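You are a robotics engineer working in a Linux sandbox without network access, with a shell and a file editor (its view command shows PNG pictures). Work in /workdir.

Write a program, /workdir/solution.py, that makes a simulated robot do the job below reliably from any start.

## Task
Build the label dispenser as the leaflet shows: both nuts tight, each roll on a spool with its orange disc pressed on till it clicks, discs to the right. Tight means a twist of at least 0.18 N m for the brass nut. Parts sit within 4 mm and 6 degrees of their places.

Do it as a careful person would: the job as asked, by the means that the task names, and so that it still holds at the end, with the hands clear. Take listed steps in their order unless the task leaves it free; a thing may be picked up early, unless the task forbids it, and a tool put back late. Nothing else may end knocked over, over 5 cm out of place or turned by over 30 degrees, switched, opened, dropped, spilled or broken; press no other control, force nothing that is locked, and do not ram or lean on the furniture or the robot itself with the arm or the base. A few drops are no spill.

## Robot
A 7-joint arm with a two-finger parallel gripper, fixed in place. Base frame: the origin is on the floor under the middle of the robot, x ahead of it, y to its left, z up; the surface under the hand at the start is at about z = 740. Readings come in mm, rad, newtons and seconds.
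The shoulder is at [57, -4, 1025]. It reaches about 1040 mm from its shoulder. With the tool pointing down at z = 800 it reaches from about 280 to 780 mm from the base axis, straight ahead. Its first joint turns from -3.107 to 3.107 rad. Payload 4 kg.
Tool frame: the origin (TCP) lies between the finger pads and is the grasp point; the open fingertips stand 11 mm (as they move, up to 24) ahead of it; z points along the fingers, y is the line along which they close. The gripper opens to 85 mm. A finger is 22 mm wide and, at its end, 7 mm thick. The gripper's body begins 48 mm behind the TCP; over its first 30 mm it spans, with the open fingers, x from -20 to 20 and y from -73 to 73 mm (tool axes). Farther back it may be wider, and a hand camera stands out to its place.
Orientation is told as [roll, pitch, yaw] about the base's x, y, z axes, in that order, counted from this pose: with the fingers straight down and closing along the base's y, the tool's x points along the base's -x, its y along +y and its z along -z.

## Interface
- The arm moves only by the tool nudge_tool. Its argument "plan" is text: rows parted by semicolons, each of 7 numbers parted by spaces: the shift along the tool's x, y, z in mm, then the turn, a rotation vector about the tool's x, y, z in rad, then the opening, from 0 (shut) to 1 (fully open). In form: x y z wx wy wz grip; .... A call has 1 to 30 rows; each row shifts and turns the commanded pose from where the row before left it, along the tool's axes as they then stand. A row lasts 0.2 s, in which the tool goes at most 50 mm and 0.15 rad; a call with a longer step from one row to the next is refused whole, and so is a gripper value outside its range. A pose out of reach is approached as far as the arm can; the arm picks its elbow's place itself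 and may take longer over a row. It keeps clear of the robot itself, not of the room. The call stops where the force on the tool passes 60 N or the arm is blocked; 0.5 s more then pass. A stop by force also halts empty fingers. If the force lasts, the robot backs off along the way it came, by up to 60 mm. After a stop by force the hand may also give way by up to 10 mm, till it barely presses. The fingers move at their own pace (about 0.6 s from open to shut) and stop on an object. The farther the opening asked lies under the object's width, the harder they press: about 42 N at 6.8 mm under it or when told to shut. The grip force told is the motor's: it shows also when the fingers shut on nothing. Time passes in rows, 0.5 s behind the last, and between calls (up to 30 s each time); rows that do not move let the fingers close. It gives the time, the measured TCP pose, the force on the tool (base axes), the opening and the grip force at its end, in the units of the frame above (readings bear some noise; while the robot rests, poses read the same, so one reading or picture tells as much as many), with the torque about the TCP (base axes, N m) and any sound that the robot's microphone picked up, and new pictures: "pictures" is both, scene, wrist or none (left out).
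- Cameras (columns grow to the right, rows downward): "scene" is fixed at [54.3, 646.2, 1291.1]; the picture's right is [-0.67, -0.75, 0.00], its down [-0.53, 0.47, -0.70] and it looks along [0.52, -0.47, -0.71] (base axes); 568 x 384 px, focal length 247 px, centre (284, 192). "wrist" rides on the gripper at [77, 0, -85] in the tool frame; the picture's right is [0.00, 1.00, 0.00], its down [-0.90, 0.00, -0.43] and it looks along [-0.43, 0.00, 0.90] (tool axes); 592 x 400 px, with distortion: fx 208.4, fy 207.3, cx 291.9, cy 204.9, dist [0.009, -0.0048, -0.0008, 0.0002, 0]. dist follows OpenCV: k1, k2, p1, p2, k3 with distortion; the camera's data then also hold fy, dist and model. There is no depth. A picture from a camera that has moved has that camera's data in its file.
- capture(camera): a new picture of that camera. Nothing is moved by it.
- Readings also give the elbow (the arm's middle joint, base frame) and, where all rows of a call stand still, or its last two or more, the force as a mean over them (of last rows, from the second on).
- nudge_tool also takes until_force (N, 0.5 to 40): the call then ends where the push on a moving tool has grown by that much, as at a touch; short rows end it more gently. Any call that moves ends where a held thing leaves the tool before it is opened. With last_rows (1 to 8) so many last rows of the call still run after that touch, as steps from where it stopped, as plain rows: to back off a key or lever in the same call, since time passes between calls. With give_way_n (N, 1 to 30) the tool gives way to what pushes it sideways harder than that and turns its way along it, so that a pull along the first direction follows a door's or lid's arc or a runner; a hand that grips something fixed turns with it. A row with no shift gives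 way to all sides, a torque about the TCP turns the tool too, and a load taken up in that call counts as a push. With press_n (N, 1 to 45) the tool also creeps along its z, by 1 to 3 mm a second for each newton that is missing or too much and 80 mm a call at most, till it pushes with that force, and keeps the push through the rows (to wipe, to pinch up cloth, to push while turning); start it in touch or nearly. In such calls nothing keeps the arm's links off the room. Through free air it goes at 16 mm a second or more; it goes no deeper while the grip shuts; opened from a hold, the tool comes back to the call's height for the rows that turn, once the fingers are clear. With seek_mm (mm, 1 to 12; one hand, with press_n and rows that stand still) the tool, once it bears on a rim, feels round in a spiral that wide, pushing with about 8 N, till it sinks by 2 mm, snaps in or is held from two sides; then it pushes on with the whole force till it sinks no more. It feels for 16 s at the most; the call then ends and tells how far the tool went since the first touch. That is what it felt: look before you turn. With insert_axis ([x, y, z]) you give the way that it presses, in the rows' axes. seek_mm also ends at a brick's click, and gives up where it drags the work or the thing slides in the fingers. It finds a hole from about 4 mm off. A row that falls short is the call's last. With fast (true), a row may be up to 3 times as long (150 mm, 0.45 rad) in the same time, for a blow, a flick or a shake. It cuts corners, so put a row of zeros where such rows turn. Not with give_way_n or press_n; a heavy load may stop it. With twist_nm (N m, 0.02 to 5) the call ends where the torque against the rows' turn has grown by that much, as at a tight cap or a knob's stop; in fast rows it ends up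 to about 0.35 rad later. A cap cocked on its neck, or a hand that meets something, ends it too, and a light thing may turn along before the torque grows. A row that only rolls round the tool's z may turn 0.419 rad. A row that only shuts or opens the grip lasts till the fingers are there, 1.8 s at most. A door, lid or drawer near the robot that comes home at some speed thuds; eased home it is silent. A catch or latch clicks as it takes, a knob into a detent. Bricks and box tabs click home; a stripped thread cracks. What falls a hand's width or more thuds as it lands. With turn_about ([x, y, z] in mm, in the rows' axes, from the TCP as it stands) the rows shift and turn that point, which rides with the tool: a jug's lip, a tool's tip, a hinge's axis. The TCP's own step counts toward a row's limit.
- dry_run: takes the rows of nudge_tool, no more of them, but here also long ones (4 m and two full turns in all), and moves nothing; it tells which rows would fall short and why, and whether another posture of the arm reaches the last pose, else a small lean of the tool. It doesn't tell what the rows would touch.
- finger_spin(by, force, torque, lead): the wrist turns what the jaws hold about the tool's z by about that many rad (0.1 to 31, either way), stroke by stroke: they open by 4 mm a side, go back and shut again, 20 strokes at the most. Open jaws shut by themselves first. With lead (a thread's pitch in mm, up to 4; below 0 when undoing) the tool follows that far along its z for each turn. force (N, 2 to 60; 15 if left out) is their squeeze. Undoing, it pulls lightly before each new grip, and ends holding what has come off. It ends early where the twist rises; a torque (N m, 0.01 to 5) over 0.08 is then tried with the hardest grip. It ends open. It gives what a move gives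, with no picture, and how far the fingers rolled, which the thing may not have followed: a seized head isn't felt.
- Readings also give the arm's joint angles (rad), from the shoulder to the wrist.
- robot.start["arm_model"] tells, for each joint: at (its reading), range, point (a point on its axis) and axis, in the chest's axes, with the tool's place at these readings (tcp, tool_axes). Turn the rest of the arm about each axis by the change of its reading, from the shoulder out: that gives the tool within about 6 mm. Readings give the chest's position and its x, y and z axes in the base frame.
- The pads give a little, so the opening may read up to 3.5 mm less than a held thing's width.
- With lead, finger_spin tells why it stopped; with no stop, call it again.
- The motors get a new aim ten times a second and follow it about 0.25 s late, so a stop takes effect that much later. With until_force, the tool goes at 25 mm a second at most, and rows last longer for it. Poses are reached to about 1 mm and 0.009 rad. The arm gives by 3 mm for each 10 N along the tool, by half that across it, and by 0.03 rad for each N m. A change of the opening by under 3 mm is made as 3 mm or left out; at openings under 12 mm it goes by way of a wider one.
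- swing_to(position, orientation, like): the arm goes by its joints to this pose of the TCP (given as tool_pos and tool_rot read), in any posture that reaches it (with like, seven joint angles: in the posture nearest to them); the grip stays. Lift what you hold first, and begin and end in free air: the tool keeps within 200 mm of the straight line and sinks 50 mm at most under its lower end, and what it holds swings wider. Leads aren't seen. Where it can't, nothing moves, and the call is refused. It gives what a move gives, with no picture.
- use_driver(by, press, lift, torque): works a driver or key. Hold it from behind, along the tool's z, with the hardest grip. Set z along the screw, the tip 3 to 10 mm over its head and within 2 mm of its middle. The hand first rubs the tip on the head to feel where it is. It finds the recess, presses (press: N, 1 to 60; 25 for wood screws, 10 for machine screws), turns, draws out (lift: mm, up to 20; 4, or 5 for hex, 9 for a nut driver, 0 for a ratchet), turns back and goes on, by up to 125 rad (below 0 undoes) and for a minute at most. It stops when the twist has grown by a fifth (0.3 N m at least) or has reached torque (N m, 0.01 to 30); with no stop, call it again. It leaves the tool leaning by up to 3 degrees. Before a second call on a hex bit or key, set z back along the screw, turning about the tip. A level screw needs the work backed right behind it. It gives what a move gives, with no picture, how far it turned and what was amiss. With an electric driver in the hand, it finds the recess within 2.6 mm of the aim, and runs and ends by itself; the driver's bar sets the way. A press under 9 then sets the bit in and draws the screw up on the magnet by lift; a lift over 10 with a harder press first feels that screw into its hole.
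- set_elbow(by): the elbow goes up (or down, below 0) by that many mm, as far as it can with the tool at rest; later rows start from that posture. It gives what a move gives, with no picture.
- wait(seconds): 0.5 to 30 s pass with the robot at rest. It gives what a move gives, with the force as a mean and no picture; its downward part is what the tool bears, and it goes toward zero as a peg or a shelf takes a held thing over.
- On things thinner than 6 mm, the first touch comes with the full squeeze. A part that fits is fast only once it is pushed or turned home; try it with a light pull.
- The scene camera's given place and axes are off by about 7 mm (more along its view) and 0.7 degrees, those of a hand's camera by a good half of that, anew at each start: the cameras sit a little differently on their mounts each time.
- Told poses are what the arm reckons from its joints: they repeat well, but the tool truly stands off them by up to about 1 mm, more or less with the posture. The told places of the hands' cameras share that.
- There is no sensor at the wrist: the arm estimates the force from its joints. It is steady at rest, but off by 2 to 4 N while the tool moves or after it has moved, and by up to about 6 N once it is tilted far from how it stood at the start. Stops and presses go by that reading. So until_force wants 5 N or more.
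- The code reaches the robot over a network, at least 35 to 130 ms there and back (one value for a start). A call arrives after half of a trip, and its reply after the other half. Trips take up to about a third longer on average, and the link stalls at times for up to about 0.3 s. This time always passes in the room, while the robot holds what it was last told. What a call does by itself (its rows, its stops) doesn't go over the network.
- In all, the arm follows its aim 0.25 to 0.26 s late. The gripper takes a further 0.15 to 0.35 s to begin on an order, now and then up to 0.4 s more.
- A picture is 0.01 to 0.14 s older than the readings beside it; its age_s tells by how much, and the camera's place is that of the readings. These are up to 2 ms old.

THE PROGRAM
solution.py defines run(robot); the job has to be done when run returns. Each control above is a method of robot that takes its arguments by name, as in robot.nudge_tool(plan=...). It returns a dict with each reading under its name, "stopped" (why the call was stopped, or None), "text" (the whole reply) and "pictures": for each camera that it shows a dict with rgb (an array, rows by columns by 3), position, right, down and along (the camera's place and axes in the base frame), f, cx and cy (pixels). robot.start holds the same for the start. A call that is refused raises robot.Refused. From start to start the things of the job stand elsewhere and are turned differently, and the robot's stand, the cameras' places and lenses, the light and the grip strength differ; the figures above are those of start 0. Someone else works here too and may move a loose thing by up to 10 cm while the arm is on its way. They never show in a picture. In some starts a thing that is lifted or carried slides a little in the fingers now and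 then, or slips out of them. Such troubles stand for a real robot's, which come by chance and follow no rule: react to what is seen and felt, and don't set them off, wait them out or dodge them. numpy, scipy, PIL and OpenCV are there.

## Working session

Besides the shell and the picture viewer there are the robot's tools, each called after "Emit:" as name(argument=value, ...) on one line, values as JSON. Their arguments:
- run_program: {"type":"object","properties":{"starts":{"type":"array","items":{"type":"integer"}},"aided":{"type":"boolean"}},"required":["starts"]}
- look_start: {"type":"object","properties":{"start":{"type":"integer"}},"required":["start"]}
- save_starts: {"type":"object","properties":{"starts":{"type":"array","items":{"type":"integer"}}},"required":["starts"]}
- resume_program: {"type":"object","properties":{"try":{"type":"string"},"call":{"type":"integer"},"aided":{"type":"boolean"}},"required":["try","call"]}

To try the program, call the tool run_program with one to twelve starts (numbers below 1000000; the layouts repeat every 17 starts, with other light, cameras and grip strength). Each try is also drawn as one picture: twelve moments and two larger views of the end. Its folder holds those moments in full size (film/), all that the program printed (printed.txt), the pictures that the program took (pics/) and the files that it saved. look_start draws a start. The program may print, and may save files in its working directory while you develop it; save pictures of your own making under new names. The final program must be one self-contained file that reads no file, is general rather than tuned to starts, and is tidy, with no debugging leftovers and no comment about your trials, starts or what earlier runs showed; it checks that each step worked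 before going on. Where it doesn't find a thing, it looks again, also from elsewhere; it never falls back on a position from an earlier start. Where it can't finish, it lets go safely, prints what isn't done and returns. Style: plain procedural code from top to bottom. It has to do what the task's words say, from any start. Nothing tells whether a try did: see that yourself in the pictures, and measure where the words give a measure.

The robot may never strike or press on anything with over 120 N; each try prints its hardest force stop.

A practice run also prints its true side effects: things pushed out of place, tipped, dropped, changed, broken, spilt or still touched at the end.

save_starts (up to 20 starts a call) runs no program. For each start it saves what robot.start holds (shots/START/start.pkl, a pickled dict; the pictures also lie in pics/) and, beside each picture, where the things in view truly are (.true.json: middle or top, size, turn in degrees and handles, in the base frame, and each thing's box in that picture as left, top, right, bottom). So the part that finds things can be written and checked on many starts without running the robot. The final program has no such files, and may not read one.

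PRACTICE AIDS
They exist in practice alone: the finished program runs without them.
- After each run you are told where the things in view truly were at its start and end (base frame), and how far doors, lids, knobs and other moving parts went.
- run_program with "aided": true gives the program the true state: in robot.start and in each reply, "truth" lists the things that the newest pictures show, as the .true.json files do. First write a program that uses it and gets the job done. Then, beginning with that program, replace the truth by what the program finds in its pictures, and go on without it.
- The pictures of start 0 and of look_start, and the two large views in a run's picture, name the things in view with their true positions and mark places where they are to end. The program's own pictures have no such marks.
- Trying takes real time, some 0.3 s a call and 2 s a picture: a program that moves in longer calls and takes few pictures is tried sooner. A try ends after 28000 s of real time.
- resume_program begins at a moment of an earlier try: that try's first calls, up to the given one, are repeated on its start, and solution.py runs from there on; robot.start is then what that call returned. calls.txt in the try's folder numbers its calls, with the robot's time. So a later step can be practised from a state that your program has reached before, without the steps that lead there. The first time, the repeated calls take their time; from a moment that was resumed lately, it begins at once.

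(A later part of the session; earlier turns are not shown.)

```bash
cd /workdir && cat src/a_head.py src/g_grips.py
```

```text
"""Builds the label dispenser: plates, locking bar, nuts, rods, then three loaded spools.

Lengths are in mm, angles in rad, poses are 4 x 4 matrices in the robot's base frame.
Parts are found by laying their known outlines over the hand camera's pictures.
"""
import itertools

import cv2
import numpy as np
from scipy.spatial.transform import Rotation

X, Y, Z = np.eye(3)
TABLE = 740.0
S = {}          # what is known during a run: the robot, its readings, the parts' poses


# ---------------------------------------------------------------- poses

def pose(place=(0, 0, 0), turn=(0, 0, 0)):
    T = np.eye(4)
    T[:3, :3] = cv2.Rodrigues(np.array(turn, float))[0]
    T[:3, 3] = place
    return T


def inv(T):
    return np.linalg.inv(T)


def apply(T, points):
    return np.asarray(points, float) @ T[:3, :3].T + T[:3, 3]


def turn_of(T):
    return Rotation.from_matrix(T[:3, :3]).as_rotvec()


def shifted(T, by):
    return pose(by) @ T


def norm(v):
    return float(np.linalg.norm(v))


def level(angle):
    return np.array([np.cos(angle), np.sin(angle), 0.0])


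def heading(v):
    return float(np.arctan2(v[1], v[0]))


def wrap(angle):
    return (angle + np.pi) % (2 * np.pi) - np.pi


def between(a, b):
    """The shortest turn that takes direction a to direction b."""
    axis = np.cross(a, b)
    return axis / max(norm(axis), 1e-9) * np.arctan2(norm(axis), a @ b)


# ---------------------------------------------------------------- room for the hand

def distance_from(shapes):
    """A map of how far each cell lies from the nearest of some sets of points, each filled out to its hull."""
    outside = np.ones((520, 520), np.uint8)
    for points in shapes:
        cv2.fillConvexPoly(outside, cv2.convexHull(np.int32(points[:, :2] / 5 + 260)), 0)
    return 5 * cv2.distanceTransform(outside, cv2.DIST_L2, 5)


def map_ground():
    """Notes the table that the job's parts are laid out on, and the ground between them and the robot.
    Whatever else stands on the table stands beyond that ground."""
    shapes = [points_of(part["kind"], part["T"]) for part in S["parts"]]
    S["table"] = distance_from([np.vstack(shapes)])
    S["ground"] = distance_from([np.vstack([points, S["shoulder"]]) for points in shapes])


def surface(pieces):
    return np.vstack([features(pieces, which)[:, :3] for which in ("edges", "skin")])


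def map_relief():
    """Notes how high things stand near each cell, and the points of the hand and of what it holds."""
    top = np.float32(TABLE + np.clip(2.5 * (S["ground"] - 45), 0, 80))
    points = surface(around(S["tool"][:3, 3], within=2000))
    np.maximum.at(top, cells(points), points[:, 2])
    S["relief"] = cv2.dilate(top, cv2.getStructuringElement(cv2.MORPH_ELLIPSE, (9, 9)))
    S["close relief"] = cv2.dilate(top, np.ones((3, 3), np.uint8))
    S["load"] = points_of(S["held"]["kind"], S["in hand"])
    for box in hand_boxes(S["width"]):
        grid = np.meshgrid(*(np.linspace(a, b, int(abs(b - a) / 25) + 2) for a, b in zip(*box)))
        S["load"] = np.vstack([S["load"], np.stack(grid, -1).reshape(-1, 3)])


def arm_strain(T):
    """How near the arm comes to its limits with the tool at T and the elbow up."""
    arm = arm_to(T)
    reach = norm(arm)
    if not NEAREST <= reach <= FARTHEST + 1:
        return np.inf
    side = level(heading(arm) + np.pi / 2)
    forearm = apply(pose(turn=np.arccos((reach ** 2 + 314 ** 2 - 421 ** 2) / (2 * 314 * reach)) * side), arm / reach)
    bend = np.arccos(np.clip(forearm @ T[:3, 2], -1, 1))
    swivel = np.arctan2(T[:3, 2] @ side, T[:3, 2] @ np.cross(side, forearm))
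    lean, azimuth = lean_and_azimuth(T)
    roll = abs(wrap(azimuth - heading(arm)))
    return (1.5 * norm(lean) + 0.3 * roll + 20 * max(roll - 2.2, 0) + 40 * max(bend - 1.8, 0) + 5 * max(0.35 - bend, 0)
            + 6 * max(abs(swivel) - 1.9, 0) + 0.02 * max(reach - 680, 0))


def obstacle_points(place, but):
    points = surface(around(place, but, 2000))
    points = points[(np.linalg.norm(points - place, axis=1) < 230) & (points[:, 2] > TABLE + 3)]
    return points[np.unique(np.int32(points // 4), axis=0, return_index=True)[1]]


def lowest_tip(T, width):
    return min(apply(T, corners(*box))[:, 2].min() for box in hand_boxes(width)[:8:4])


def gap_to(T, opening, points):
    """The least gap between the points and the hand at T."""
    local, gaps = np.float32(apply(inv(T), points)), [20.0]
    for index, (low, high) in enumerate(np.float32(hand_boxes(opening))):
        outside = np.maximum(low - local, local - high)
        outside = outside[outside.max(1) < 20]
        if len(outside):
            gap = np.linalg.norm(np.maximum(outside, 0), axis=1) + np.minimum(outside.max(1), 0)
            gaps.append(gap.min() - (3 if index >= 8 else 0))
    return min(gaps)


def way_up(T):
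    """The steepest way up along the faces of the fingers, for each mm of height."""
    up = Z - T[2, 1] * T[:3, 1]
    return up / max(up[2], 0.5)


def room(T, opening, points):
    """The least gap that the hand has to the points and the table as it is lowered to T."""
    heights = np.array([apply(T, corners(*box))[:, 2].min() - TABLE for box in hand_boxes(opening)])
    points = points[points[:, 2] > TABLE + heights.min() - 12]
    return min(gap_to(T, opening, np.vstack([points - rise * way_up(T) for rise in (0, 15, 35)])),
               heights[8:].min() - 3, heights.min() if heights.min() < -1 else 20)


def exposure(T):
    """How far the hand reaches out over unknown ground, low down."""
    tips = np.vstack([apply(T, corners(*box)) for box in hand_boxes(40)[3:]])
    return max(0, (S["ground"][cells(tips)] - 0.4 * (tips[:, 2] - TABLE)).max())


CRAMPED = 25            # the cost from which on the hand would touch something


def easiest(tools, opening, points, pivot, extra=0):
    """(cost, index) of the easiest of the tool poses. The hand may lean about the pivot to get there."""
    leant = [within_reach(T, pivot) for T in tools]
    costs = np.add(extra, [arm_strain(L) + 40 * norm(turn_of(inv(T) @ L)) + 0.08 * exposure(L)
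                           + 8 * sum(apart(L, failed) < 25 for failed in S["failed"]) for T, L in zip(tools, leant)])
    best = (np.inf, 0)
    for index in np.argsort(costs):
        if costs[index] < best[0]:
            gap = room(leant[index], opening, points)
            best = min(best, (costs[index] + (12 * np.exp(-gap / 3) if gap > 0 else CRAMPED - 3 * gap), index))
    return best


# ---------------------------------------------------------------- choosing a grip

ROUND = np.arange(0, 2 * np.pi, np.pi / 24)

# Per kind: the width between the fingers, the room they get beside it, the spot that they grip (toward the camera,
# up) and the lowest they may reach in the part's frame, the camera's azimuths, and the hand's tilts in degrees.
GRIPS = {
    "plate": (14.0, 9, (0, 44), 29, (np.pi / 2, -np.pi / 2), (0, 10, 18, 26, 34, 42, 50)),
    "bar": (20.0, 10, (10, 8), 1.8, (0, np.pi), (20,)),
    "nut": (29.4, 10, (0, 9.5), 3, ROUND, (0, 7, 14, 20)),
    "rod": (10.0, 10, (4, 0), -7.5, (0, np.pi), (14, 22)),
    "spool": (24.4, 12, (0, 28), 15, ROUND, (0, 12, 24, 36, 46)),
    "roll": (51.6, 11, (0, 27), 13, ROUND, (0, 12, 22, 32, 42, 50)),
    "disc": (57.0, 10, (0, 15), 5.5, ROUND, (0, 8, 16, 24)),
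    "unit": (51.6, 15, (0, 28.5), 13.5, ROUND, (58, 62, 66)),
    "press": (16.0, 0, (11, 17), 17, ROUND, (6, 14, 22, 30)),
}

# Per kind, the ways to pinch a part that has fallen: the width, the middle, and the lines to close along.
ACROSS = [level(angle) for angle in ROUND[:24:2]]
PINCHES = {
    "plate": [(14.0, (0, 0, 35), [X]), (64.5, (0, 9.8, 42), [(0, 0.985, -0.174)])],
    "bar": [(20.0, (0, 0, 6), [Y]), (11.7, (0, 0, 6), [Z])],
    "nut": [(29.4, (0, 0, 9.5), ACROSS), (14.8, (0, 0, 7.4), [Z])],
    "spool": [(24.4, (0, 0, 29), ACROSS)],
    "roll": [(51.6, (0, 0, 20), ACROSS), (40.1, (0, 0, 20), [Z])],
    "disc": [(57.0, (0, 0, 14.3), ACROSS)],
}


def grips(sort):
    """Tool poses in the part's frame, in sets that the part's symmetry makes alike."""
    width, _, (out, up), low, azimuths, tilts = GRIPS[sort]
    for tilt in np.radians(tilts):
        depth = (up - low - 11 * np.sin(tilt)) / np.cos(tilt)
        tilted = pose(turn=tilt * Y) @ pose((depth - fingertip(width)) * Z)
        alike = [hand(out * level(a) + up * Z, a) @ tilted for a in azimuths]
        if sort == "rod":
            alike = [pose(turn=roll * X) @ G for G in alike for roll in (0, -0.12, 0.12, -0.24, 0.24)]
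        yield from [[G] for G in alike] if sort == "plate" else [alike]
        if sort == "unit":
            yield [pose(66 * Z, np.pi * X) @ G for G in alike]


def choose_grip(part, aim):
    """The best way to take the part from where it is to aim."""
    width, spare = GRIPS[sort_of(part["kind"])][:2]
    here, there = obstacle_points(part["T"][:3, 3], part), obstacle_points(aim[:3, 3], part)
    best = dict(cost=np.inf)
    for alike in grips(sort_of(part["kind"])):
        cost, index = easiest([part["T"] @ G for G in alike], width + spare, here, part["T"][:3, 3])
        if cost < best["cost"]:
            cost += easiest([aim @ G for G in alike], width + 4, there, aim[:3, 3])[0]
            if cost < best["cost"]:
                best = dict(cost=cost, width=width, opening=width + spare, pose=alike[index], alike=alike)
    return best


def standing(kind, in_hand):
    """The pose at the origin in which a held part is set down, with the hand tilted so as to bring it as near upright
    as the table allows. A plate that would still topple is laid flat."""
    points, boxes, found = points_of(kind, np.eye(4)), np.array([corners(*box) for box in hand_boxes(50)]), []
    middle = middle_of(kind, np.eye(4))
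    for turn in np.radians([*np.outer(range(-55, 76, 5), Y), 40 * X, -40 * X]):
        T = hand((0, 0, 0), 0) @ pose(turn=turn) @ in_hand
        if abs(T[1, 2]) < 0.3:
            T = pose(turn=between(T[:3, 2], T[:3, 2] * (1, 0, 1))) @ T
        T[:3, 3] -= *apply(T, middle)[:2], apply(T, points)[:, 2].min()
        lows = apply(T @ inv(in_hand), boxes)[..., 2].min(1)
        found.append((lows.min() < -5 or lows[8:].min() < 6, 0.01 * norm(turn), T))
    T = min(found, key=lambda entry: (entry[0], entry[1] + max(tilt_of(entry[2]), 0.1)))[2]
    if kind == "plate" and tilt_of(T) > 0.2:
        T = min(found, key=lambda entry: (entry[0], apply(entry[2], middle)[2]))[2]
    return T


def choose_pinch(part):
    """The best way to take a fallen part so as to stand it up."""
    own = surface(pieces_of(part))
    points = np.vstack([obstacle_points(part["T"][:3, 3], part), own])
    best = dict(cost=np.inf)
    for width, middle, lines in PINCHES[sort_of(part["kind"])]:
        middle, tools, extra = apply(part["T"], middle), [], []
        for closing in np.vstack([lines, np.negative(lines)]) @ part["T"][:3, :3].T:
            square = hand(middle, heading(closing) + np.pi / 2, between(level(heading(closing)), closing))
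            for tilt in np.radians(range(-45, 56, 10)) if abs(closing[2]) < 0.5 else ():
                T = square @ pose(turn=tilt * Y)
                left = tilt_of(standing(part["kind"], inv(T @ pose((6 - fingertip(width)) * Z)) @ part["T"]))
                for side, bite in itertools.product((0, -5, 5, -9, 9), (11, 7, 4, 1.5)):
                    tool = T @ pose((side, 0, bite - fingertip(width)))
                    if lowest_tip(tool, width) > TABLE - 1 and gap_to(tool, width + 3, own[::3]) > 0:
                        tools.append(tool)
                        extra.append(3 * left + 8 * (left > 0.2) + 12 * (left > 1.5) + 0.05 * side ** 2 + 8 / bite)
        for opening in (width + 14, width + 8) if tools else ():
            cost, index = easiest(tools, opening, points, middle, extra)
            if cost < best["cost"]:
                best = dict(cost=cost, width=width, opening=opening, pose=inv(part["T"]) @ tools[index])
    return best


def free_spot():
    """A pose for the held part on a free spot of the table. A plate may also stand on the base, across the slots."""
    kind, B = S["held"]["kind"], S["base"]["T"]
    rest, taken = standing(kind, S["in hand"]), surface(around(S["tool"][:3, 3], within=2000))

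    def on_base(places):
        return (abs(apply(inv(B), places)) < (150, 80, 19)).all(-1)

    free = np.uint8(np.maximum(S["table"], S["ground"]) < 20)
    free[cells(taken[~on_base(taken)] if kind == "plate" else taken)] = 0
    free = 5 * cv2.distanceTransform(cv2.erode(free, np.ones((3, 3), np.uint8)), cv2.DIST_L2, 5)
    spots = np.array([(x, y, TABLE) for x in range(-990, 1000, 20) for y in range(-990, 1000, 20)])
    points, found = points_of(kind, rest), []
    for spot in spots[free[cells(spots)] > 10]:
        turns = [pose(spot + 18 * on_base(spot) * Z, yaw * Z) for yaw in ROUND[::2]]
        costs = [0.006 * norm(spot - S["tool"][:3, 3]) + 40 * np.exp(-free[cells(apply(T, points))].min() / 12)
                 + CRAMPED * (on_base(spot) and abs((T @ rest)[:3, 1] @ B[:3, 1]) > 0.9) for T in turns]
        found.append((-min(costs), spot, costs, [T @ rest for T in turns]))
    rated = []
    for _, spot, costs, homes in best_of(found, 60):
        cost, index = easiest([shifted(T, 8 * Z) @ inv(S["in hand"]) for T in homes], S["width"] + 12,
                              obstacle_points(spot, None), spot, costs)
        rated.append((-cost, homes[index]))
    log('free spot', round(-best_of(rated, 1)[0][0], 1), xyz(best_of(rated, 1)[0][1]), 'tilt', round(np.degrees(tilt_of(rest))))
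    return best_of(rated, 1)[0][1]
```

```bash
cd /workdir && cat src/b_shapes.py src/f_find.py
```

```text
# ---------------------------------------------------------------- the parts' shapes

def spaced(low, high, gap):
    n = max(1, round(abs(high - low) / gap))
    return low + (high - low) * (np.arange(n) + 0.5) / n


def line(a, b, gap=6.0):
    """Points along an edge, each with the edge's direction."""
    a, b = np.array(a, float), np.array(b, float)
    along = (b - a) / norm(b - a)
    return np.array([(*(a + k * along), *along) for k in spaced(0, norm(b - a), gap)])


def ring(radius, z, x=0.0, y=0.0):
    a = np.linspace(0, 2 * np.pi, int(np.clip(radius * 2, 12, 44)), endpoint=False)
    c, s = np.cos(a), np.sin(a)
    return np.c_[x + radius * c, y + radius * s, z + 0 * a, -s, c, 0 * a]


def raster(profile):
    mask = np.zeros((1000, 1400), np.uint8)
    cv2.fillPoly(mask, [np.int32(np.round((np.array(profile) + (175, 125)) * 4))], 1)
    return cv2.erode(mask, np.ones((3, 3), np.uint8)) > 0


def sides(profile, gap):
    """Points round a profile, each with the outward direction."""
    return [(p[0], p[1], p[4], -p[3]) for a, b in zip(profile, profile[1:] + profile[:1])
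            for p in line((*a, 0), (*b, 0), gap)]


def prism(profile, half, marks=(), gap=6.0):
    """A (y, z) profile drawn out along x from -half to half."""
    edges = list(marks)
    for a, b in zip(profile, profile[1:] + profile[:1]):
        edges += [line((x, *a), (x, *b), gap) for x in (-half, half)]
        edges.append(line((-half, *a), (half, *a), min(gap, half * 0.7)))
    mask = raster(profile)
    skin = [(x, y, z, 0, ny, nz) for y, z, ny, nz in sides(profile, gap) for x in spaced(-half, half, gap)]
    rows, columns = np.nonzero(cv2.erode(np.uint8(mask), np.ones((15, 15), np.uint8))[::32, ::32])
    skin += [(side * half, 8 * c - 175, 8 * r - 125, side, 0, 0) for r, c in zip(rows, columns) for side in (-1, 1)]
    return dict(half=half, mask=mask, edges=np.vstack(edges), walls=[], skin=np.array(skin))


def block(length, width, height, marks=(), gap=8.0):
    y = width / 2
    return prism([(-y, 0), (y, 0), (y, height), (-y, height)], length / 2, marks, gap)


def turned(profile):
    """An (r, z) profile turned about z."""
    walls = [(a[0], a[1], b[1]) for a, b in zip(profile, profile[1:]) if a[0] == b[0] > 0]
    skin = [(*(r * level(a) + z * Z), *(nr * level(a) + nz * Z)) for r, z, nr, nz in sides(profile, 5.0) if r
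            for a in spaced(0, 2 * np.pi, min(6 / r, 0.7))]
    return dict(half=None, mask=raster([(r or -2, z) for r, z in profile]), walls=walls, skin=np.array(skin),
                edges=np.vstack([ring(r, z) for r, z in profile if r]))


def notch(middle, half, floor, top):
    return [(middle + half + 2.5, top), (middle + half, top - 2.5), (middle + half, floor),
            (middle - half, floor), (middle - half, top - 2.5), (middle - half - 2.5, top)]


def slot_rim(u):
    rim = [(u + x * 8.9, y * 76.9, 18) for x, y in ((-1, -1), (1, -1), (1, 1), (-1, 1))]
    return np.vstack([line(a, b, 8) for a, b in zip(rim, rim[1:] + rim[:1])])


# The base's frame: x to the right, y to the back (the studs' side), z up from the table.
SLOTS = (-103.5, -34.5, 34.5, 103.5)
STUD_X, STUD_Y = 137.0, 64.0
PIN_NOTCH, RUBBER_NOTCH, STEEL_NOTCH = 5.0, -35.5, -61.5
HOLES = (-90.0, 0.0, 90.0)
BAR_SEAT, NUT_SEAT, NUT_START, PITCH = 22.0, 34.0, 41.5, 1.25
SLOT_FLOOR, HOLE_FLOOR, ROLL_SEAT, DISC_SEAT = 8.0, 7.3, 12.0, 42.2
SHAPES = {
    "base": block(310, 170, 18),
    "slots": dict(block(8, 8, 8), edges=np.vstack([slot_rim(x) for x in SLOTS])),
    "stud": turned([(0, 18), (4, 18), (4, 44), (0, 45)]),
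    "plate": prism([(-75, 0), (75, 0), (75, 14), (41, 14), (41, 37), (21, 58), *notch(PIN_NOTCH, 4.8, 42, 58),
                    (-9, 58), (-21.4, 45.5), (-21.4, 35.8), *notch(RUBBER_NOTCH, 5.6, 21.7, 35.8),
                    *notch(STEEL_NOTCH, 5.6, 21.7, 35.8), (-75, 35.8)], 7.0),
    "bar": block(303.4, 19.7, 11.7, [ring(5, 11.7, x) for x in (-STUD_X, STUD_X)]),
    "nut": turned([(4, 0), (9, 0), (9, 4.2), (13.7, 4.2), (13.7, 14.8), (4, 14.8)]),
    "rod": turned([(0, -119), (7.8, -119), (7.8, -114), (5, -114), (5, 114), (7.8, 114), (7.8, 119), (0, 119)]),
    "rest": block(12, 70, 17, gap=5),
    "holder": block(242, 60, 15),
    "spool": turned([(0, 0), (4, 0), (4, 8), (29, 8), (29, 11.5), (12.2, 11.5), (12.2, 40.2), (4, 40.2),
                     (4, 65), (0, 66)]),
    "roll": turned([(13.1, 0), (26, 0), (26, 40.1), (13.1, 40.1)]),
    "disc": turned([(4.3, 0), (12, 0), (12, 11.3), (28.8, 11.3), (27.7, 16.8), (4.3, 16.8)]),
}


def inside(name, points):
    """Which of the points, given in the shape's own frame, lie in its material."""
    shape = SHAPES[name]
    if shape["half"] is None:
        across, within = np.hypot(points[..., 0], points[..., 1]), True
    else:
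        across, within = points[..., 1], abs(points[..., 0]) < shape["half"] - 0.25
    if name == "base":
        within &= (abs(points[..., :1] - SLOTS).min(-1) > 8) | (abs(across) > 76) | (points[..., 2] < SLOT_FLOOR)
    if name == "holder":
        within &= np.hypot(abs(points[..., :1] - HOLES).min(-1), across) > 7
    column = np.clip((across + 175) * 4 + 0.5, 0, 1399).astype(int)
    row = np.clip((points[..., 2] + 125) * 4 + 0.5, 0, 999).astype(int)
    return shape["mask"][row, column] & within


def features(pieces, which):
    """The "edges" or the "skin" of the pieces, each a (shape, pose), as points with directions."""
    return np.vstack([np.c_[apply(T, SHAPES[name][which][:, :3]), SHAPES[name][which][:, 3:] @ T[:3, :3].T]
                      for name, T in pieces])


def hidden(points, eye, pieces):
    toward = (eye - points) / np.linalg.norm(eye - points, axis=1, keepdims=True)
    rays = points[:, None] + toward[:, None] * (0.8 + np.arange(30.0) ** 1.4)[:, None]
    return np.any([inside(name, apply(inv(T), rays)).any(1) for name, T in pieces], 0)


def outline(pieces, eye, others=()):
    """The edge points of the pieces that can be seen from eye past the others."""
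    found = [features(pieces, "edges")]
    for name, T in pieces:
        local = apply(inv(T), eye)
        for radius, low, high in SHAPES[name]["walls"]:
            if norm(local[:2]) > 1.2 * radius:
                for side in (-1, 1):
                    rim = radius * level(heading(local) + side * np.arccos(radius / norm(local[:2])))
                    found.append(line(apply(T, rim + low * Z), apply(T, rim + high * Z), 3 + abs(high - low) / 60))
    found = np.vstack(found)
    toward = (eye - found[:, :3]) / np.linalg.norm(eye - found[:, :3], axis=1, keepdims=True)
    found = found[abs((toward * found[:, 3:]).sum(1)) < 0.93]
    return found[~hidden(found[:, :3], eye, [*pieces, *others])]


def top_points(pieces):
    """Points spread over the faces of the pieces that are seen from above."""
    skin = features(pieces, "skin")
    tops = skin[skin[:, 5] > 0.68, :3]
    tops = tops[np.random.default_rng(0).permutation(len(tops))[:80]]
    return tops[~hidden(tops, tops[0] + 5000 * Z, pieces)]


# ---------------------------------------------------------------- the base and the camera's mount

def base_in(view, middle, half):
    """The base's pose in a picture, its back away from the robot, or None."""
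    for _, T in search(view, "base", pose(TABLE * Z), middle, half, 3):
        if T[:3, 1] @ (T[:3, 3] - S["shoulder"]) < 0:
            T = T @ pose(turn=np.pi * Z)
        T, quality = fit([view], BASE, T, (8, 8, 6, 0.015, 0.015, 0.04))
        if quality > 0.4 and colour_share([view], "base", T) > 0.4:
            return T
    return None


def calibrate(views, T):
    """Finds how the camera sits on the hand from views of the base. Gives the base's pose."""
    spread = np.array([5, 5, 5, 0.02, 0.02, 0.02, 10, 10, 0.05])

    def changed(x):
        by = x * spread
        return nudged(T, pose(T[:3, 3]), (by[6], by[7], 0, 0, 0, by[8])), S["mount"] @ pose(by[:3], by[3:6])

    whole = [view for view in views if sees(view, T[:3, 3], 130)]
    each = [fit([view], BASE, T, (12, 12, 8, 0.02, 0.02, 0.03), reach=18) for view in whole]
    scans = [scan(view, BASE, own, 2, ()) for view, (own, quality) in zip(whole, each) if quality > 0.35]
    if len(scans) < 2:
        raise Trouble("the base is not seen well enough")
    for near in (4.0, 3.0, 2.5, 1.5, 1.0, 1.0):
        offset, strength = nearest_edges(scans, near)
        T, S["mount"] = changed(solve(lambda x: misfit(scans, *changed(x)) - offset, 9, strength, near / 2))
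        scans = [s for s in (scan(view, BASE, T, 5, ()) for view in views) if s]
    return T


# ---------------------------------------------------------------- finding the loose parts

def sees(view, place, within=260):
    """Whether a place lies in the open, and that near to the spot the camera looks at."""
    return norm((place - aim_of(view))[:2]) < within and sample(view["free"], project(view, [place]))[0] > 0.9


def aim_of(view):
    eye, along = view["told"][:3, 3], view["told"][:3, 2] - 0.15 * view["told"][:3, 1]
    return eye + along * (TABLE - eye[2]) / min(along[2], -0.3)


def pieces_of(part):
    return placed(KINDS[part["kind"]][0], part["T"])


def around(place, but=None, within=260):
    """The pieces of the known parts near a place."""
    return [piece for part in S["parts"] if part is not but and part is not S["held"] and not part["lost"]
            for piece in pieces_of(part) if norm(piece[1][:3, 3] - place) < within]


def judge(views, kind, T, others, play=4.0, reach=5):
    """Fits a part that rests on something. Gives its pose and a score for its outline and colour."""
    model, _, period = KINDS[kind]
    if kind == FAINT:
        play /= 4
    if kind == "spool":
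        T, quality = fit(views, model, T, (play, play, 5, 0.33, 0.33, 0), pose(apply(T, 12 * Z)), others, 14)
        T, quality = fit(views, model, T, (2, 2, 2, 0.06, 0.06, 0), pose(apply(T, 12 * Z)), others, 4)
    else:
        spin = 0.01 * play if period or T[2, 2] < 0.9 else 0
        T, quality = fit(views, model, T, (play, play, 0, 0, 0, spin), others=others, reach=reach)
    return T, quality * colour_share(views, kind, T, others)


def overlap(kind, T, others, depth):
    """The share of a part's surface that would lie more than depth inside one of the other pieces."""
    skin = features(placed(KINDS[kind][0], T), "skin")
    deep = skin[:, :3] - depth * skin[:, 3:]
    return max([inside(name, apply(inv(at), deep)).mean() for name, at in others], default=0)


def clashes(kind, T, others):
    return overlap(kind, T, others, 2.5) > 0.04


def candidates(views, kind, count, but=None, middle=None, half=230, older=()):
    """(score, pose) for the free places where the views show something like the part as it is laid out, best first.
    The older views help to judge them."""
    lying = pose((TABLE + {"rod": 17, "spool": 4}.get(sort_of(kind), 0)) * Z)
    found, tried = [], []
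    for view in views:
        for _, T in search(view, kind, lying, aim_of(view) if middle is None else middle, half, count + 2):
            near = [v for v in (*views, *older) if v is view or sees(v, T[:3, 3])]
            others = around(T[:3, 3], but)
            if any(abs(inv(old) @ T - np.eye(4)).max() < 2 and old[:3, 0] @ T[:3, 0] > 0.99 for old in tried):
                continue
            tried.append(T)
            if colour_share(near, kind, T, others) > 0.4 and not clashes(kind, T, others):
                found.append(judge(near, kind, T, others)[::-1])
    return sorted(found, key=lambda entry: -entry[0])


def add_part(kind, T, on=None):
    S["parts"].append(dict(kind=kind, T=T, on=on, lost=False, strayed=False, fixed=kind in ("base", "holder", "rack")))
    return S["parts"][-1]


def forget(*gone):
    S["parts"] = [part for part in S["parts"] if not any(part is other for other in gone)]


def parts(kind):
    return [part for part in S["parts"] if part["kind"] == kind]


def find_steel_rod(views):
    """The faint rod is first sought on the rack, beside the rubber rod."""
    for rubber in parts("rubber rod"):
        tries = []
        for side in (-1, 1):
            T = rubber["T"] @ pose(44 * side * Y)
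            rack = rubber["T"] @ pose((0, 22 * side, -17))
            near = [view for view in views if sees(view, T[:3, 3])]
            tries.append((colour_share(near, "rack", rack, pieces_of(rubber) + placed(ROD, T)), T, rack, near))
        share, T, rack, near = max(tries, key=lambda entry: entry[0])
        if share > 0.5:
            add_part("rack", rack)
            T, score = judge(near, "steel rod", T, around(T[:3, 3]), 3.0)
            if score > 0.2:
                add_part("steel rod", T)


SURE = 0.4
WANTED = {"red roll": 1, "yellow roll": 1, "blue roll": 1, "disc": 3, "nut": 2, "spool": 3, "holder": 1,
          "plate": 4, "bar": 1, "rubber rod": 1, "steel rod": 1}


def missing():
    return [kind for kind, count in WANTED.items() if len(parts(kind)) < count]


def take_stock(views, older=()):
    """Adds the missing parts that the views show to the known parts."""
    for kind in missing():
        if kind == "steel rod" and not parts("rack"):
            find_steel_rod([*views, *older])
        if kind in missing():
            for score, T in candidates(views, kind, WANTED[kind], older=older):
                if kind in missing() and score > SURE and not clashes(kind, T, around(T[:3, 3])):
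                    add_part(kind, T)
                    log('found', kind, xyz(T), round(score, 2))


# ---------------------------------------------------------------- finding a part that has fallen or been moved

# The turns from upright in which a part may come to rest, on the table or leaning on other parts.
RESTS = {"plate": np.outer((0, 0.5, -0.5, 1.05, -1.05, 1.57, -1.57), Y),
         "bar": (0 * Y, 0.12 * Y, 0.25 * Y, 0.8 * X, 1.57 * X), "rod": np.outer((0, 0.12, 0.25), Y),
         "nut": np.outer((0, 0.7, 1.57, 2.4, 3.14), Y), "roll": np.outer((0, 0.7, 1.57), Y),
         "disc": np.outer((0, 0.35, 0.7, 1.3, 2.6, 3.14), Y), "spool": np.outer((0.3, 0.9, 1.57, 2.0), Y),
         "unit": np.outer((0.3, 0.75, 1.2, 1.57, 1.95, 2.4, 2.85), Y)}


def points_of(kind, T):
    return features(placed(KINDS[kind][0], T), "edges")[:, :3]


def middle_of(kind, T):
    points = points_of(kind, np.eye(4))
    return apply(T, (points.min(0) + points.max(0)) / 2)


def borne(kind, T, others):
    """Whether a part at T lies on the table or on one of the other pieces."""
    lowest = points_of(kind, T)[:, 2].min() - TABLE
    return -4 < lowest < 12 or lowest > 0 and any(overlap(kind, shifted(T, -by * Z), others, 0) for by in (5, 10, 15))


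def guesses(view, kind, middle, half, lifts):
    """(score, pose) for the ways in which the view suggests that a part lies, that far above the table."""
    found = []
    for turn in RESTS[sort_of(kind)]:
        lying = pose(turn=turn)
        lying[:3, 3] = *-middle_of(kind, lying)[:2], TABLE - points_of(kind, lying)[:, 2].min()
        for lift in lifts:
            for score, T in search(view, kind, shifted(lying, lift * Z), middle, half, 3):
                others = around(T[:3, 3])
                if borne(kind, T, others) and not clashes(kind, shifted(T, 6 * Z), others):
                    found.append((score, T))
    return found


def settle(views, kind, T):
    """Fits a part that may lie anyhow. Gives a score for its outline and colour, and its pose."""
    x, y, z = np.ptp(points_of(kind, np.eye(4)), axis=0)
    turns = np.minimum(0.3, 22 / np.hypot((y, x, x), (z, z, y))) * (sort_of(kind) != "rod", 1, KINDS[kind][2] > 0)
    others = around(T[:3, 3])
    for share, reach in ((1, 12), (0.4, 5)):
        frame = pose(middle_of(kind, T), turn_of(T))
        T, quality = fit(views, KINDS[kind][0], T, share * np.r_[7, 7, 7, turns], frame, others, reach)
    if clashes(kind, T, others) or not borne(kind, T, others):
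        return 0.0, T
    sunk = max(TABLE - 1 - points_of(kind, T)[:, 2].min(), 0)
    return quality * colour_share(views, kind, T, others) * (1 - 0.08 * sunk), T


def best_of(found, count):
    return sorted(found, key=lambda entry: -entry[0])[:count]


def alike_poses(a, b, kind, within):
    """Whether two poses of a part put its outline in the same place."""
    points, period = points_of(kind, np.eye(4)), KINDS[kind][2]
    if period == 0:
        points = points * Z
    return any(np.linalg.norm(apply(a, points) - apply(b @ pose(turn=turn * Z), points), axis=1).max() < within
               for turn in (0, period))


def tilt_of(T):
    return float(np.arccos(np.clip(T[2, 2], -1, 1)))
```

```bash
cd /workdir && cat src/c_vision.py src/d_search.py; cat lg.sh sm.sh; ls runs | tail -5
```

```text
# ---------------------------------------------------------------- pictures

GAMMA = 2.2


def fingertip(width):
    """How far the fingertips stand ahead of the TCP at an opening."""
    return 24 - 13 * (max(width - 5, 0) / 80) ** 2.3


def hand_boxes(width):
    """The hand as boxes (low corner, high corner) in the tool frame: fingers first."""
    half, tip = width / 2, fingertip(width)
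    boxes = []
    for side in (-1, 1):
        for x, y0, y1, z0, z1 in ((11, half, half + 7.5, tip - 9, tip), (11, half, half + 14, tip - 38, tip - 9),
                                  (19, half + 2, half + 27, tip - 55, tip - 34),
                                  (19, half, 52 + half / 2, -95, tip - 55)):
            boxes.append(((-x, min(side * y0, side * y1), z0), (x, max(side * y0, side * y1), z1)))
    return boxes + [((-20, -40, -80), (20, 40, -48)), ((-56, -40, -135), (40, 40, -80)),
                    ((40, -22, -135), (100, 22, -82)), ((-45, -48, -200), (84, 48, -135)),
                    ((-48, -48, -350), (48, 48, -200))]


def corners(low, high):
    return np.array([(x, y, z) for x in (low[0], high[0]) for y in (low[1], high[1]) for z in (low[2], high[2])])


def told_pose(picture):
    T = pose(picture["position"])
    u, _, vt = np.linalg.svd(np.stack([picture["right"], picture["down"], picture["along"]], 1))
    T[:3, :3] = u @ vt
    return T


def make_view(picture, width=None):
    """A picture made ready for fitting; width is the opening, for the hand's camera."""
    view = dict(picture, told=told_pose(picture), on_hand=width is not None)
    view["light"] = cv2.GaussianBlur((picture["rgb"].astype(np.float32) + 10) ** GAMMA, (0, 0), 0.6)
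    view["log"] = np.log(view["light"]) / GAMMA
    free = np.zeros(picture["rgb"].shape[:2], np.float32)
    free[3:-3, 3:-3] = 1
    if view["on_hand"]:
        view["tool"] = view["told"] @ inv(S["eye"])
        for box in hand_boxes(width)[:9]:
            hull = cv2.convexHull(np.int32(project(view, apply(view["tool"], corners(*box)))))
            cv2.fillConvexPoly(free, hull, 0)
        free = cv2.erode(free, np.ones((5, 5), np.uint8))
    view["free"] = free
    return view


def camera(view):
    return view["told"] @ S["mount"] if view["on_hand"] else view["told"]


def project(view, points, lens=None):
    p = apply(inv(camera(view) if lens is None else lens), points)
    depth = np.maximum(p[..., 2], 0.4 * np.hypot(p[..., 0], p[..., 1]) + 1e-6)
    x, y = p[..., 0] / depth, p[..., 1] / depth
    k1, k2, p1, p2, _ = view.get("dist", np.zeros(5))
    r2 = x * x + y * y
    grow = 1 + k1 * r2 + k2 * r2 * r2
    column = view["f"] * (x * grow + 2 * p1 * x * y + p2 * (r2 + 2 * x * x)) + view["cx"] - 0.5
    row = view.get("fy", view["f"]) * (y * grow + p1 * (r2 + 2 * y * y) + 2 * p2 * x * y) + view["cy"] - 0.5
    return np.stack([column, row], -1)


def sample(image, pixels):
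    flat = pixels.astype(np.float32).reshape(len(pixels), -1, 2)
    values = cv2.remap(image, flat[..., 0], flat[..., 1], cv2.INTER_LINEAR, borderMode=cv2.BORDER_REPLICATE)
    return values.reshape(pixels.shape[:-1] + image.shape[2:])


# ---------------------------------------------------------------- fitting a shape to pictures

def placed(model, T):
    return [(name, T @ local) for name, local in model]


def scan(view, model, T, reach, others):
    """The model's visible edge points, and the picture's edge strength across each, in half pixels."""
    edges = outline(placed(model, T), camera(view)[:3, 3], others)
    if len(edges):
        edges = edges[sample(view["free"], project(view, edges[:, :3])) > 0.9]
    if len(edges) < 4:
        return None
    at = project(view, edges[:, :3])
    along = project(view, edges[:, :3] + 0.2 * edges[:, 3:]) - at
    along /= np.linalg.norm(along, axis=1, keepdims=True) + 1e-9
    normal = along[:, ::-1] * (1, -1)
    steps = np.arange(-2 * reach - 2, 2 * reach + 3) / 2
    across = at[:, None] + steps[:, None] * normal[:, None]
    strip = sample(view["light"], across[:, :, None] + np.array([-1.5, 0, 1.5])[:, None] * along[:, None, None])
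    askew, strip = ((strip[:, 2:-2, 2] - strip[:, 2:-2, 0]) ** 2).mean(2) / 9, strip.mean(2)
    slope = np.sqrt(((strip[:, 2:] - strip[:, :-2]) ** 2).mean(2))
    before, slope, after = slope[:, :-2], slope[:, 1:-1], slope[:, 2:]
    contrast = slope / (GAMMA * strip[:, 2:-2].mean(2)) * sample(view["free"], across[:, 2:-2])
    peak = (slope >= before) & (slope > after) & (contrast > 0.4 * cv2.dilate(contrast, np.ones((1, 11), np.uint8)))
    strength = peak * np.clip(contrast - 0.016, 0, None) / (contrast + 0.02)
    strength /= 1 + (5 * askew / (slope ** 2 + 1e-6)) ** 2
    offset = steps[2:-2] + 0.25 * (after - before) / np.maximum(2 * slope - before - after, 1e-6)
    return dict(view=view, points=apply(inv(T), edges[:, :3]), at=at, normal=normal, strength=strength, offset=offset)


def nudged(T, frame, by):
    return frame @ pose(by[:3], by[3:]) @ inv(frame) @ T


def misfit(scans, T, mount=None):
    """How far, in pixels, the scanned points lie from where they were scanned when the model is at T."""
    offsets = []
    for s in scans:
        pixels = project(s["view"], apply(T, s["points"]), None if mount is None else s["view"]["told"] @ mount)
        offsets.append(((pixels - s["at"]) * s["normal"]).sum(1))
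    return np.concatenate(offsets)


def nearest_edges(scans, near):
    strength, offset = (np.vstack([s[key] for s in scans]) for key in ("strength", "offset"))
    best = (strength * np.exp(-0.5 * (offset / near) ** 2)).argmax(1)
    rows = np.arange(len(best))
    return offset[rows, best], strength[rows, best]


def solve(residual, count, weight, scale):
    """Robust least squares; the unknowns are in units of their expected spread."""
    r = residual(np.zeros(count))
    J = np.stack([(residual(0.01 * e) - r) / 0.01 for e in np.eye(count)], 1)
    x = np.zeros(count)
    for soft in (4, 2, 1, 1, 1, 1):
        w = weight / (1 + ((r + J @ x) / (scale * soft)) ** 2) ** 2
        x = -np.linalg.solve(J.T @ (J * w[:, None]) + np.eye(count), J.T @ (w * r))
    return x


def fit(views, model, T, spread, frame=None, others=(), reach=10):
    """Moves the model from T onto the pictures' edges. spread says how far it may shift along and turn
    about the axes of frame. Gives the pose and the share of its outline that was seen there."""
    frame = pose(T[:3, 3]) if frame is None else frame
    spread = np.array(spread, float)
    ways = np.diag(spread)[spread > 0]
    dice = np.random.default_rng(0)
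    for stage, span in enumerate((reach, 3, 2, 2)):
        scans = [s for s in (scan(view, model, T, span, others) for view in views) if s]
        if not scans:
            return T, 0.0
        if stage == 3 or not len(ways):
            offset, strength = nearest_edges(scans, 0.8)
            return T, float(((abs(offset) < 0.9) & (strength > 0.15)).sum() / (len(offset) + 4))
        if stage == 0:
            J = np.stack([misfit(scans, nudged(T, frame, 0.01 * way)) / 0.01 for way in ways])
            strength = np.vstack([s["strength"] for s in scans]).astype(np.float32)
            keep = dice.permutation(len(strength))[:400]
            tries = dice.uniform(-1, 1, (3000, len(ways)))
            for blur in (1.5, 1.2, 0.9, 0.7, 0.6):
                bell = np.exp(-0.5 * (np.arange(-8, 9) / 2 / blur) ** 2).astype(np.float32)
                worth = np.max([b * np.roll(np.pad(strength[keep], ((0, 0), (9, 9))), k - 8, 1)
                                for k, b in enumerate(bell)], 0)
                index = np.clip(np.round(2 * tries @ J[:, keep]).astype(int) + 2 * span + 9, 0, worth.shape[1] - 1)
                score = worth[np.arange(len(keep)), index].mean(1) - 0.015 * (tries ** 2).mean(1)
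                best = tries[np.argsort(-score)[:40]]
                jitter = 0.5 * blur * np.linalg.cholesky(inv(J @ J.T / J.shape[1] + 9 * np.eye(len(ways))))
                tries = np.vstack([best, np.repeat(best, 30, 0) + dice.normal(size=(1200, len(ways))) @ jitter.T])
            T = nudged(T, frame, best[0] @ ways)
        else:
            offset, strength = nearest_edges(scans, span / 2.5)
            step = solve(lambda x: misfit(scans, nudged(T, frame, x @ ways)) - offset, len(ways), strength, 0.7)
            T = nudged(T, frame, step @ ways)


# ---------------------------------------------------------------- searching a picture for a part

def single(name):
    return [(name, np.eye(4))]


BASE = [("base", np.eye(4)), ("slots", np.eye(4))] + [("stud", pose((x, STUD_Y, 0))) for x in (-STUD_X, STUD_X)]
ROD = [("rod", pose(turn=np.pi / 2 * Y))]
RACK = [("rest", pose((x, 0, 0))) for x in (-75, 75)]
UNIT = [("spool", np.eye(4)), ("roll", pose(ROLL_SEAT * Z)), ("disc", pose(DISC_SEAT * Z))]

# Colours as ranges of (red less green, red and green less blue, brightness less the picture's median), in logs.
GREY = ((-0.15, 0.12), (-0.17, 0.2), (-0.3, 1.6))
BLACK = ((-0.17, 0.12), (-0.2, 0.17), (-3.0, -0.2))
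WOOD = ((0.1, 0.38), (0.17, 0.62), (-1.0, 0.6))
ORANGE = ((0.38, 0.9), (0.42, 1.5), (-0.8, 0.7))
LABELS = {"red": ((0.52, 1.2), (0.25, 0.72), (-0.8, 0.6)), "yellow": ((0.0, 0.35), (0.65, 1.7), (-0.7, 0.7)),
          "blue": ((-0.8, -0.12), (-1.1, -0.33), (-0.6, 0.7))}

# Per kind: its model, its colours, and the angle after which it looks the same again (0: round).
# A unit is a spool with its roll and disc.
KINDS = {
    "base": (BASE, [((-0.3, -0.02), (-0.45, -0.08), (-1.2, 0.4))], 2 * np.pi),
    "plate": (single("plate"), [GREY], 2 * np.pi),
    "bar": (single("bar"), [GREY], np.pi),
    "nut": (single("nut"), [((0.0, 0.35), (0.45, 1.6), (-1.1, 1.1))], 0),
    "rubber rod": (ROD, [BLACK], np.pi),
    "steel rod": (ROD, [GREY], np.pi),
    "rack": (RACK, [WOOD], np.pi),
    "holder": (single("holder"), [WOOD], np.pi),
    "spool": (single("spool"), [BLACK], 0),
    "disc": (single("disc"), [ORANGE], 0),
    **{name + " roll": (single("roll"), [colour], 0) for name, colour in LABELS.items()},
    **{name + " unit": (UNIT, [colour, ORANGE], 0) for name, colour in LABELS.items()},
}
FAINT = "steel rod"     # it mirrors what is around it, so its fits are rough and its scores low


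def sort_of(kind):
    return kind.split()[-1]


def likeness(view, kind):
    """Per pixel, how well the picture has a colour of the kind, from 0 to 1."""
    if kind not in view:
        red, green, blue = np.moveaxis(cv2.GaussianBlur(view["log"], (0, 0), 0.8), 2, 0)
        bright = (red + green + blue) / 3
        values = (red - green, (red + green) / 2 - blue, bright - np.median(bright[view["free"] > 0]))
        view[kind] = view["free"] * np.max([np.prod([np.clip(1 + np.minimum(value - low, high - value) / 0.12, 0, 1)
                                                     for value, (low, high) in zip(values, colour)], 0)
                                            for colour in KINDS[kind][1]], 0)
    return view[kind]


def colour_share(views, kind, T, others=()):
    """How much of the part's top has its colour."""
    model = KINDS[kind][0]
    tops, good, seen = top_points(placed(model, T)), 0, 1
    for view in views:
        pixels = project(view, tops)
        shown = ~hidden(tops, camera(view)[:3, 3], [*placed(model, T), *others])
        good += sample(likeness(view, kind), pixels) @ shown
        seen += sample(view["free"], pixels) @ shown
    return float(good / seen)


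def search(view, kind, lying, middle, half, count):
    """(score, pose) for the likeliest poses of a kind of part within half of middle. lying is its pose at the origin;
    it is tried at every place and yaw."""
    model, _, period = KINDS[kind]
    cell = 2.0 if view["on_hand"] else 4.0
    edges = outline(placed(model, lying), (0, 0, 1300.0))
    edges = edges[np.random.default_rng(0).permutation(len(edges))[:110]]
    tops = top_points(placed(model, lying))[:20]
    radius = np.hypot(edges[:, 0], edges[:, 1]).max()
    yaws = np.arange(0, period + 0.01 if abs(lying[2, 2]) > 0.999 else 2 * np.pi, cell * max(0.025, 1.8 / radius))
    margin = int(radius / cell) + 2
    size = 2 * int(half / cell) + 1
    axis = (np.arange(size + 2 * margin) - margin - size // 2) * cell
    x, y = np.meshgrid(middle[0] + axis, middle[1] + axis)
    layers = {}
    for height in {round(z / 5) * 5 for z in np.r_[edges[:, 2], tops[:, 2]]}:
        pixels = project(view, np.stack([x, y, height + 0 * x], -1))
        image = sample(view["log"], pixels)
        dx, dy = (cv2.Sobel(image, -1, *order, scale=1 / 8) for order in ((1, 0), (0, 1)))
        a, b = (dx * dx - dy * dy).mean(2), (2 * dx * dy).mean(2)
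        power = np.hypot(a, b) + 1e-9
        gain = sample(view["free"], pixels) / (power + 0.03 * np.sqrt(power) + 0.0003)
        layers[height] = (cv2.GaussianBlur(a * gain, (0, 0), 0.8), cv2.GaussianBlur(b * gain, (0, 0), 0.8),
                          sample(likeness(view, kind), pixels))

    def window(point, which):
        column, row = np.round(point[:2] / cell).astype(int) + margin
        return layers[round(point[2] / 5) * 5][which][row:row + size, column:column + size]

    best, best_yaw = np.zeros((size, size), np.float32), np.zeros((size, size))
    for yaw in yaws:
        spin = pose(turn=yaw * Z)
        score = np.zeros((size, size), np.float32)
        for point, twice in zip(apply(spin, edges[:, :3]), 2 * (np.arctan2(edges[:, 4], edges[:, 3]) + yaw)):
            cv2.scaleAdd(window(point, 0), -np.cos(twice), score, score)
            cv2.scaleAdd(window(point, 1), -np.sin(twice), score, score)
        score *= 0.15 + sum(window(point, 2) for point in apply(spin, tops)) / len(tops)
        best_yaw[score > best] = yaw
        best = np.maximum(best, score)
    found = []
    while len(found) < count and best.max() > 0:
        row, column = np.unravel_index(best.argmax(), best.shape)
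        T = pose((x[0, column + margin], y[row + margin, 0], 0), best_yaw[row, column] * Z)
        found.append((best.max() / len(edges), T @ lying))
        covered = (apply(T, edges[:, :3])[:, :2] - middle[:2]) / cell + size // 2
        cv2.fillConvexPoly(best, cv2.convexHull(np.int32(covered)), 0)
        cv2.circle(best, (int(column), int(row)), int(12 / cell), 0, -1)
    return found


#!/bin/bash
# lg.sh run start [from] [to]: compact log ; no from: only notes
f=$(ls /workdir/runs/$(printf %03d $1)_start$2/log.txt)
if [ -z "$3" ]; then grep -v '^#' $f | grep -v "^[a-z_ ]*: " | cut -c1-${W:-170}; else awk -v a=$3 -v b=${4:-99999} '/^#/{n=substr($1,2)+0} n>=a&&n<=b' $f | sed "s/ *|* *joints allow[^]]*]//g; s/ *|* *mean force: [^]]*]//g; s/ | [a-z 0-9']*\*//g" | sed 's/fit_part>//; s/attempt>//; s/the force on the tool changed by as much as was asked; the commanded pose now lies on the ro[a-z ,]*/TOUCH/g' | cut -c1-${W:-230}; fi
#!/bin/bash
# sm.sh run: unusual events per start
for f in /workdir/runs/$(printf %03d $1)_*/log.txt; do grep -v '^#' $f | awk -v f=$(basename $(dirname $f)) 'BEGIN{printf "%s:", f} /^take /{k=$2 ($3~/^\[/?"":" "$3)} /^SLID/{printf " SLID(%s)", k} /^pushed/&&$2>2.5&&k!="bar"{printf " pushed(%s %s)", k, $2} /^sought/{printf " sought(%s %s)", k, $2} /^located|^UNSEEN/{printf " %s(%s %s %s %s)", $1, $2, $3, $4, $NF} /^TROUBLE|^STOPPED/{printf " [%s]", $0} /^holding/{printf " h%s", $2} /^press 40/{printf " p40"} END{print ""}'; done
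024_start116
024_start117
024_start118
024_start123
024_start126
```

```bash
cd /workdir && ./lg.sh 024 116 | tail -70 | cut -c1-200
```

```text
ls: cannot access '/workdir/runs/020_start116/log.txt': No such file or directory
```

```bash
cd /workdir && ./lg.sh 24 116 | tail -60 | cut -c1-200; ls runs/024_start116 runs/024_start116/film
```

```text
press 30 -0.8835497536889534 True
take blue unit [606.4  270.11 747.3   43.62] cost 5.9 w 51.6 tilt 62
again blue unit [-0.38 -0.63  0.    0.  ] 0.6
again blue unit [0.22 0.4  0.   0.  ] 0.58
width 51.5
   in hand blue unit [-0.75 -0.23 -2.37] 0.32 | [-13.82   0.1    5.45] -22.7 0.67 px 14.7
SLID
follow base [0.3  0.5  0.   0.07] 0.46
seated 36.46
pushed 36.46
sought 20.26 [-3.35  9.97]
   in hand blue unit [-1.52 -0.18 -3.12] 0.22 | [ 5.7  -0.44 -3.5 ] -19.1 0.47 px 15.9
SLID
follow base [ 0.37 -0.17  0.    0.07] 0.49
seated 35.68
pushed 35.38
sought 32.78 [ 8.5  -3.45]
   in hand blue unit [ 0.43  0.24 -1.33] 0.5 | [ 0.37  0.25 -1.31] -0.9 0.48 px 0.1
follow base [-0.21  0.19  0.    0.01] 0.61
seated 36.13
pushed 36.13
sought 36.13 [ 1.86 -4.83]
TROUBLE the blue unit does not go in
again base [-0.37 -0.45  0.   -0.16] 0.35
again holder [-1.24 -0.64  0.   -0.04] 0.48
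  check steel rod 0.26 [ 0.45 -2.36  0.    0.07] False
  check red unit 0.28 [ 0.5  -0.79  0.    0.34] False
  check blue unit 0.04 [-1.12  2.24  0.   -1.62] True
locate blue unit 0.04 [-4.28  5.11  0.94] 6
   hint 0.18 [601.19 289.37 791.57] 42
   hint 0.11 [603.49 295.13 788.13] 11
   hint 0.11 [606.39 304.99 801.33] 165
   hint 0.12 [603.1  282.46 791.83] 45
   hint 0.12 [621.18 276.41 787.4 ] 125
   hint 0.12 [605.46 278.88 783.65] 141
   hint 0.22 [617.05 269.26 791.52] 35
   hint 0.2 [620.12 268.54 787.75] 22
   hint 0.17 [625.2  269.63 785.9 ] 156
UNSEEN blue unit
DONE the side plates
DONE the locking bar
DONE the nuts
DONE the rods
DONE the red roll
DONE the yellow roll
take blue unit [ 461.23  400.39  833.16 -140.35] cost 2.9 w 51.6 tilt 24
again blue unit [-0.98 -0.07  0.    2.16] 0.09
locate blue unit 0.04 [-3.87  8.14  0.9 ] 6
   hint 0.16 [601.89 287.95 789.72] 42
   hint 0.11 [588.88 285.79 794.31] 73
   hint 0.11 [604.16 304.71 797.26] 168
   hint 0.11 [605.69 278.49 782.86] 36
   hint 0.1 [602.28 282.26 792.12] 45
   hint 0.09 [614.99 273.75 789.29] 25
   hint 0.2 [617.33 269.47 790.61] 35
   hint 0.18 [614.66 270.09 787.12] 36
   hint 0.18 [626.51 270.81 784.73] 153
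UNSEEN blue unit
STOPPED the blue unit is nowhere to be seen
real 3921 cpu 296
runs/024_start116:
calls.txt
film
film.png
log.txt
pics
printed.txt
shots.pkl
solution.py
start.pkl

runs/024_start116/film:
00_0s.png
01_66s.png
02_104s.png
03_172s.png
04_272s.png
05_430s.png
06_595s.png
07_813s.png
08_1003s.png
09_1252s.png
10_1463s.png
11_1798s.png
```

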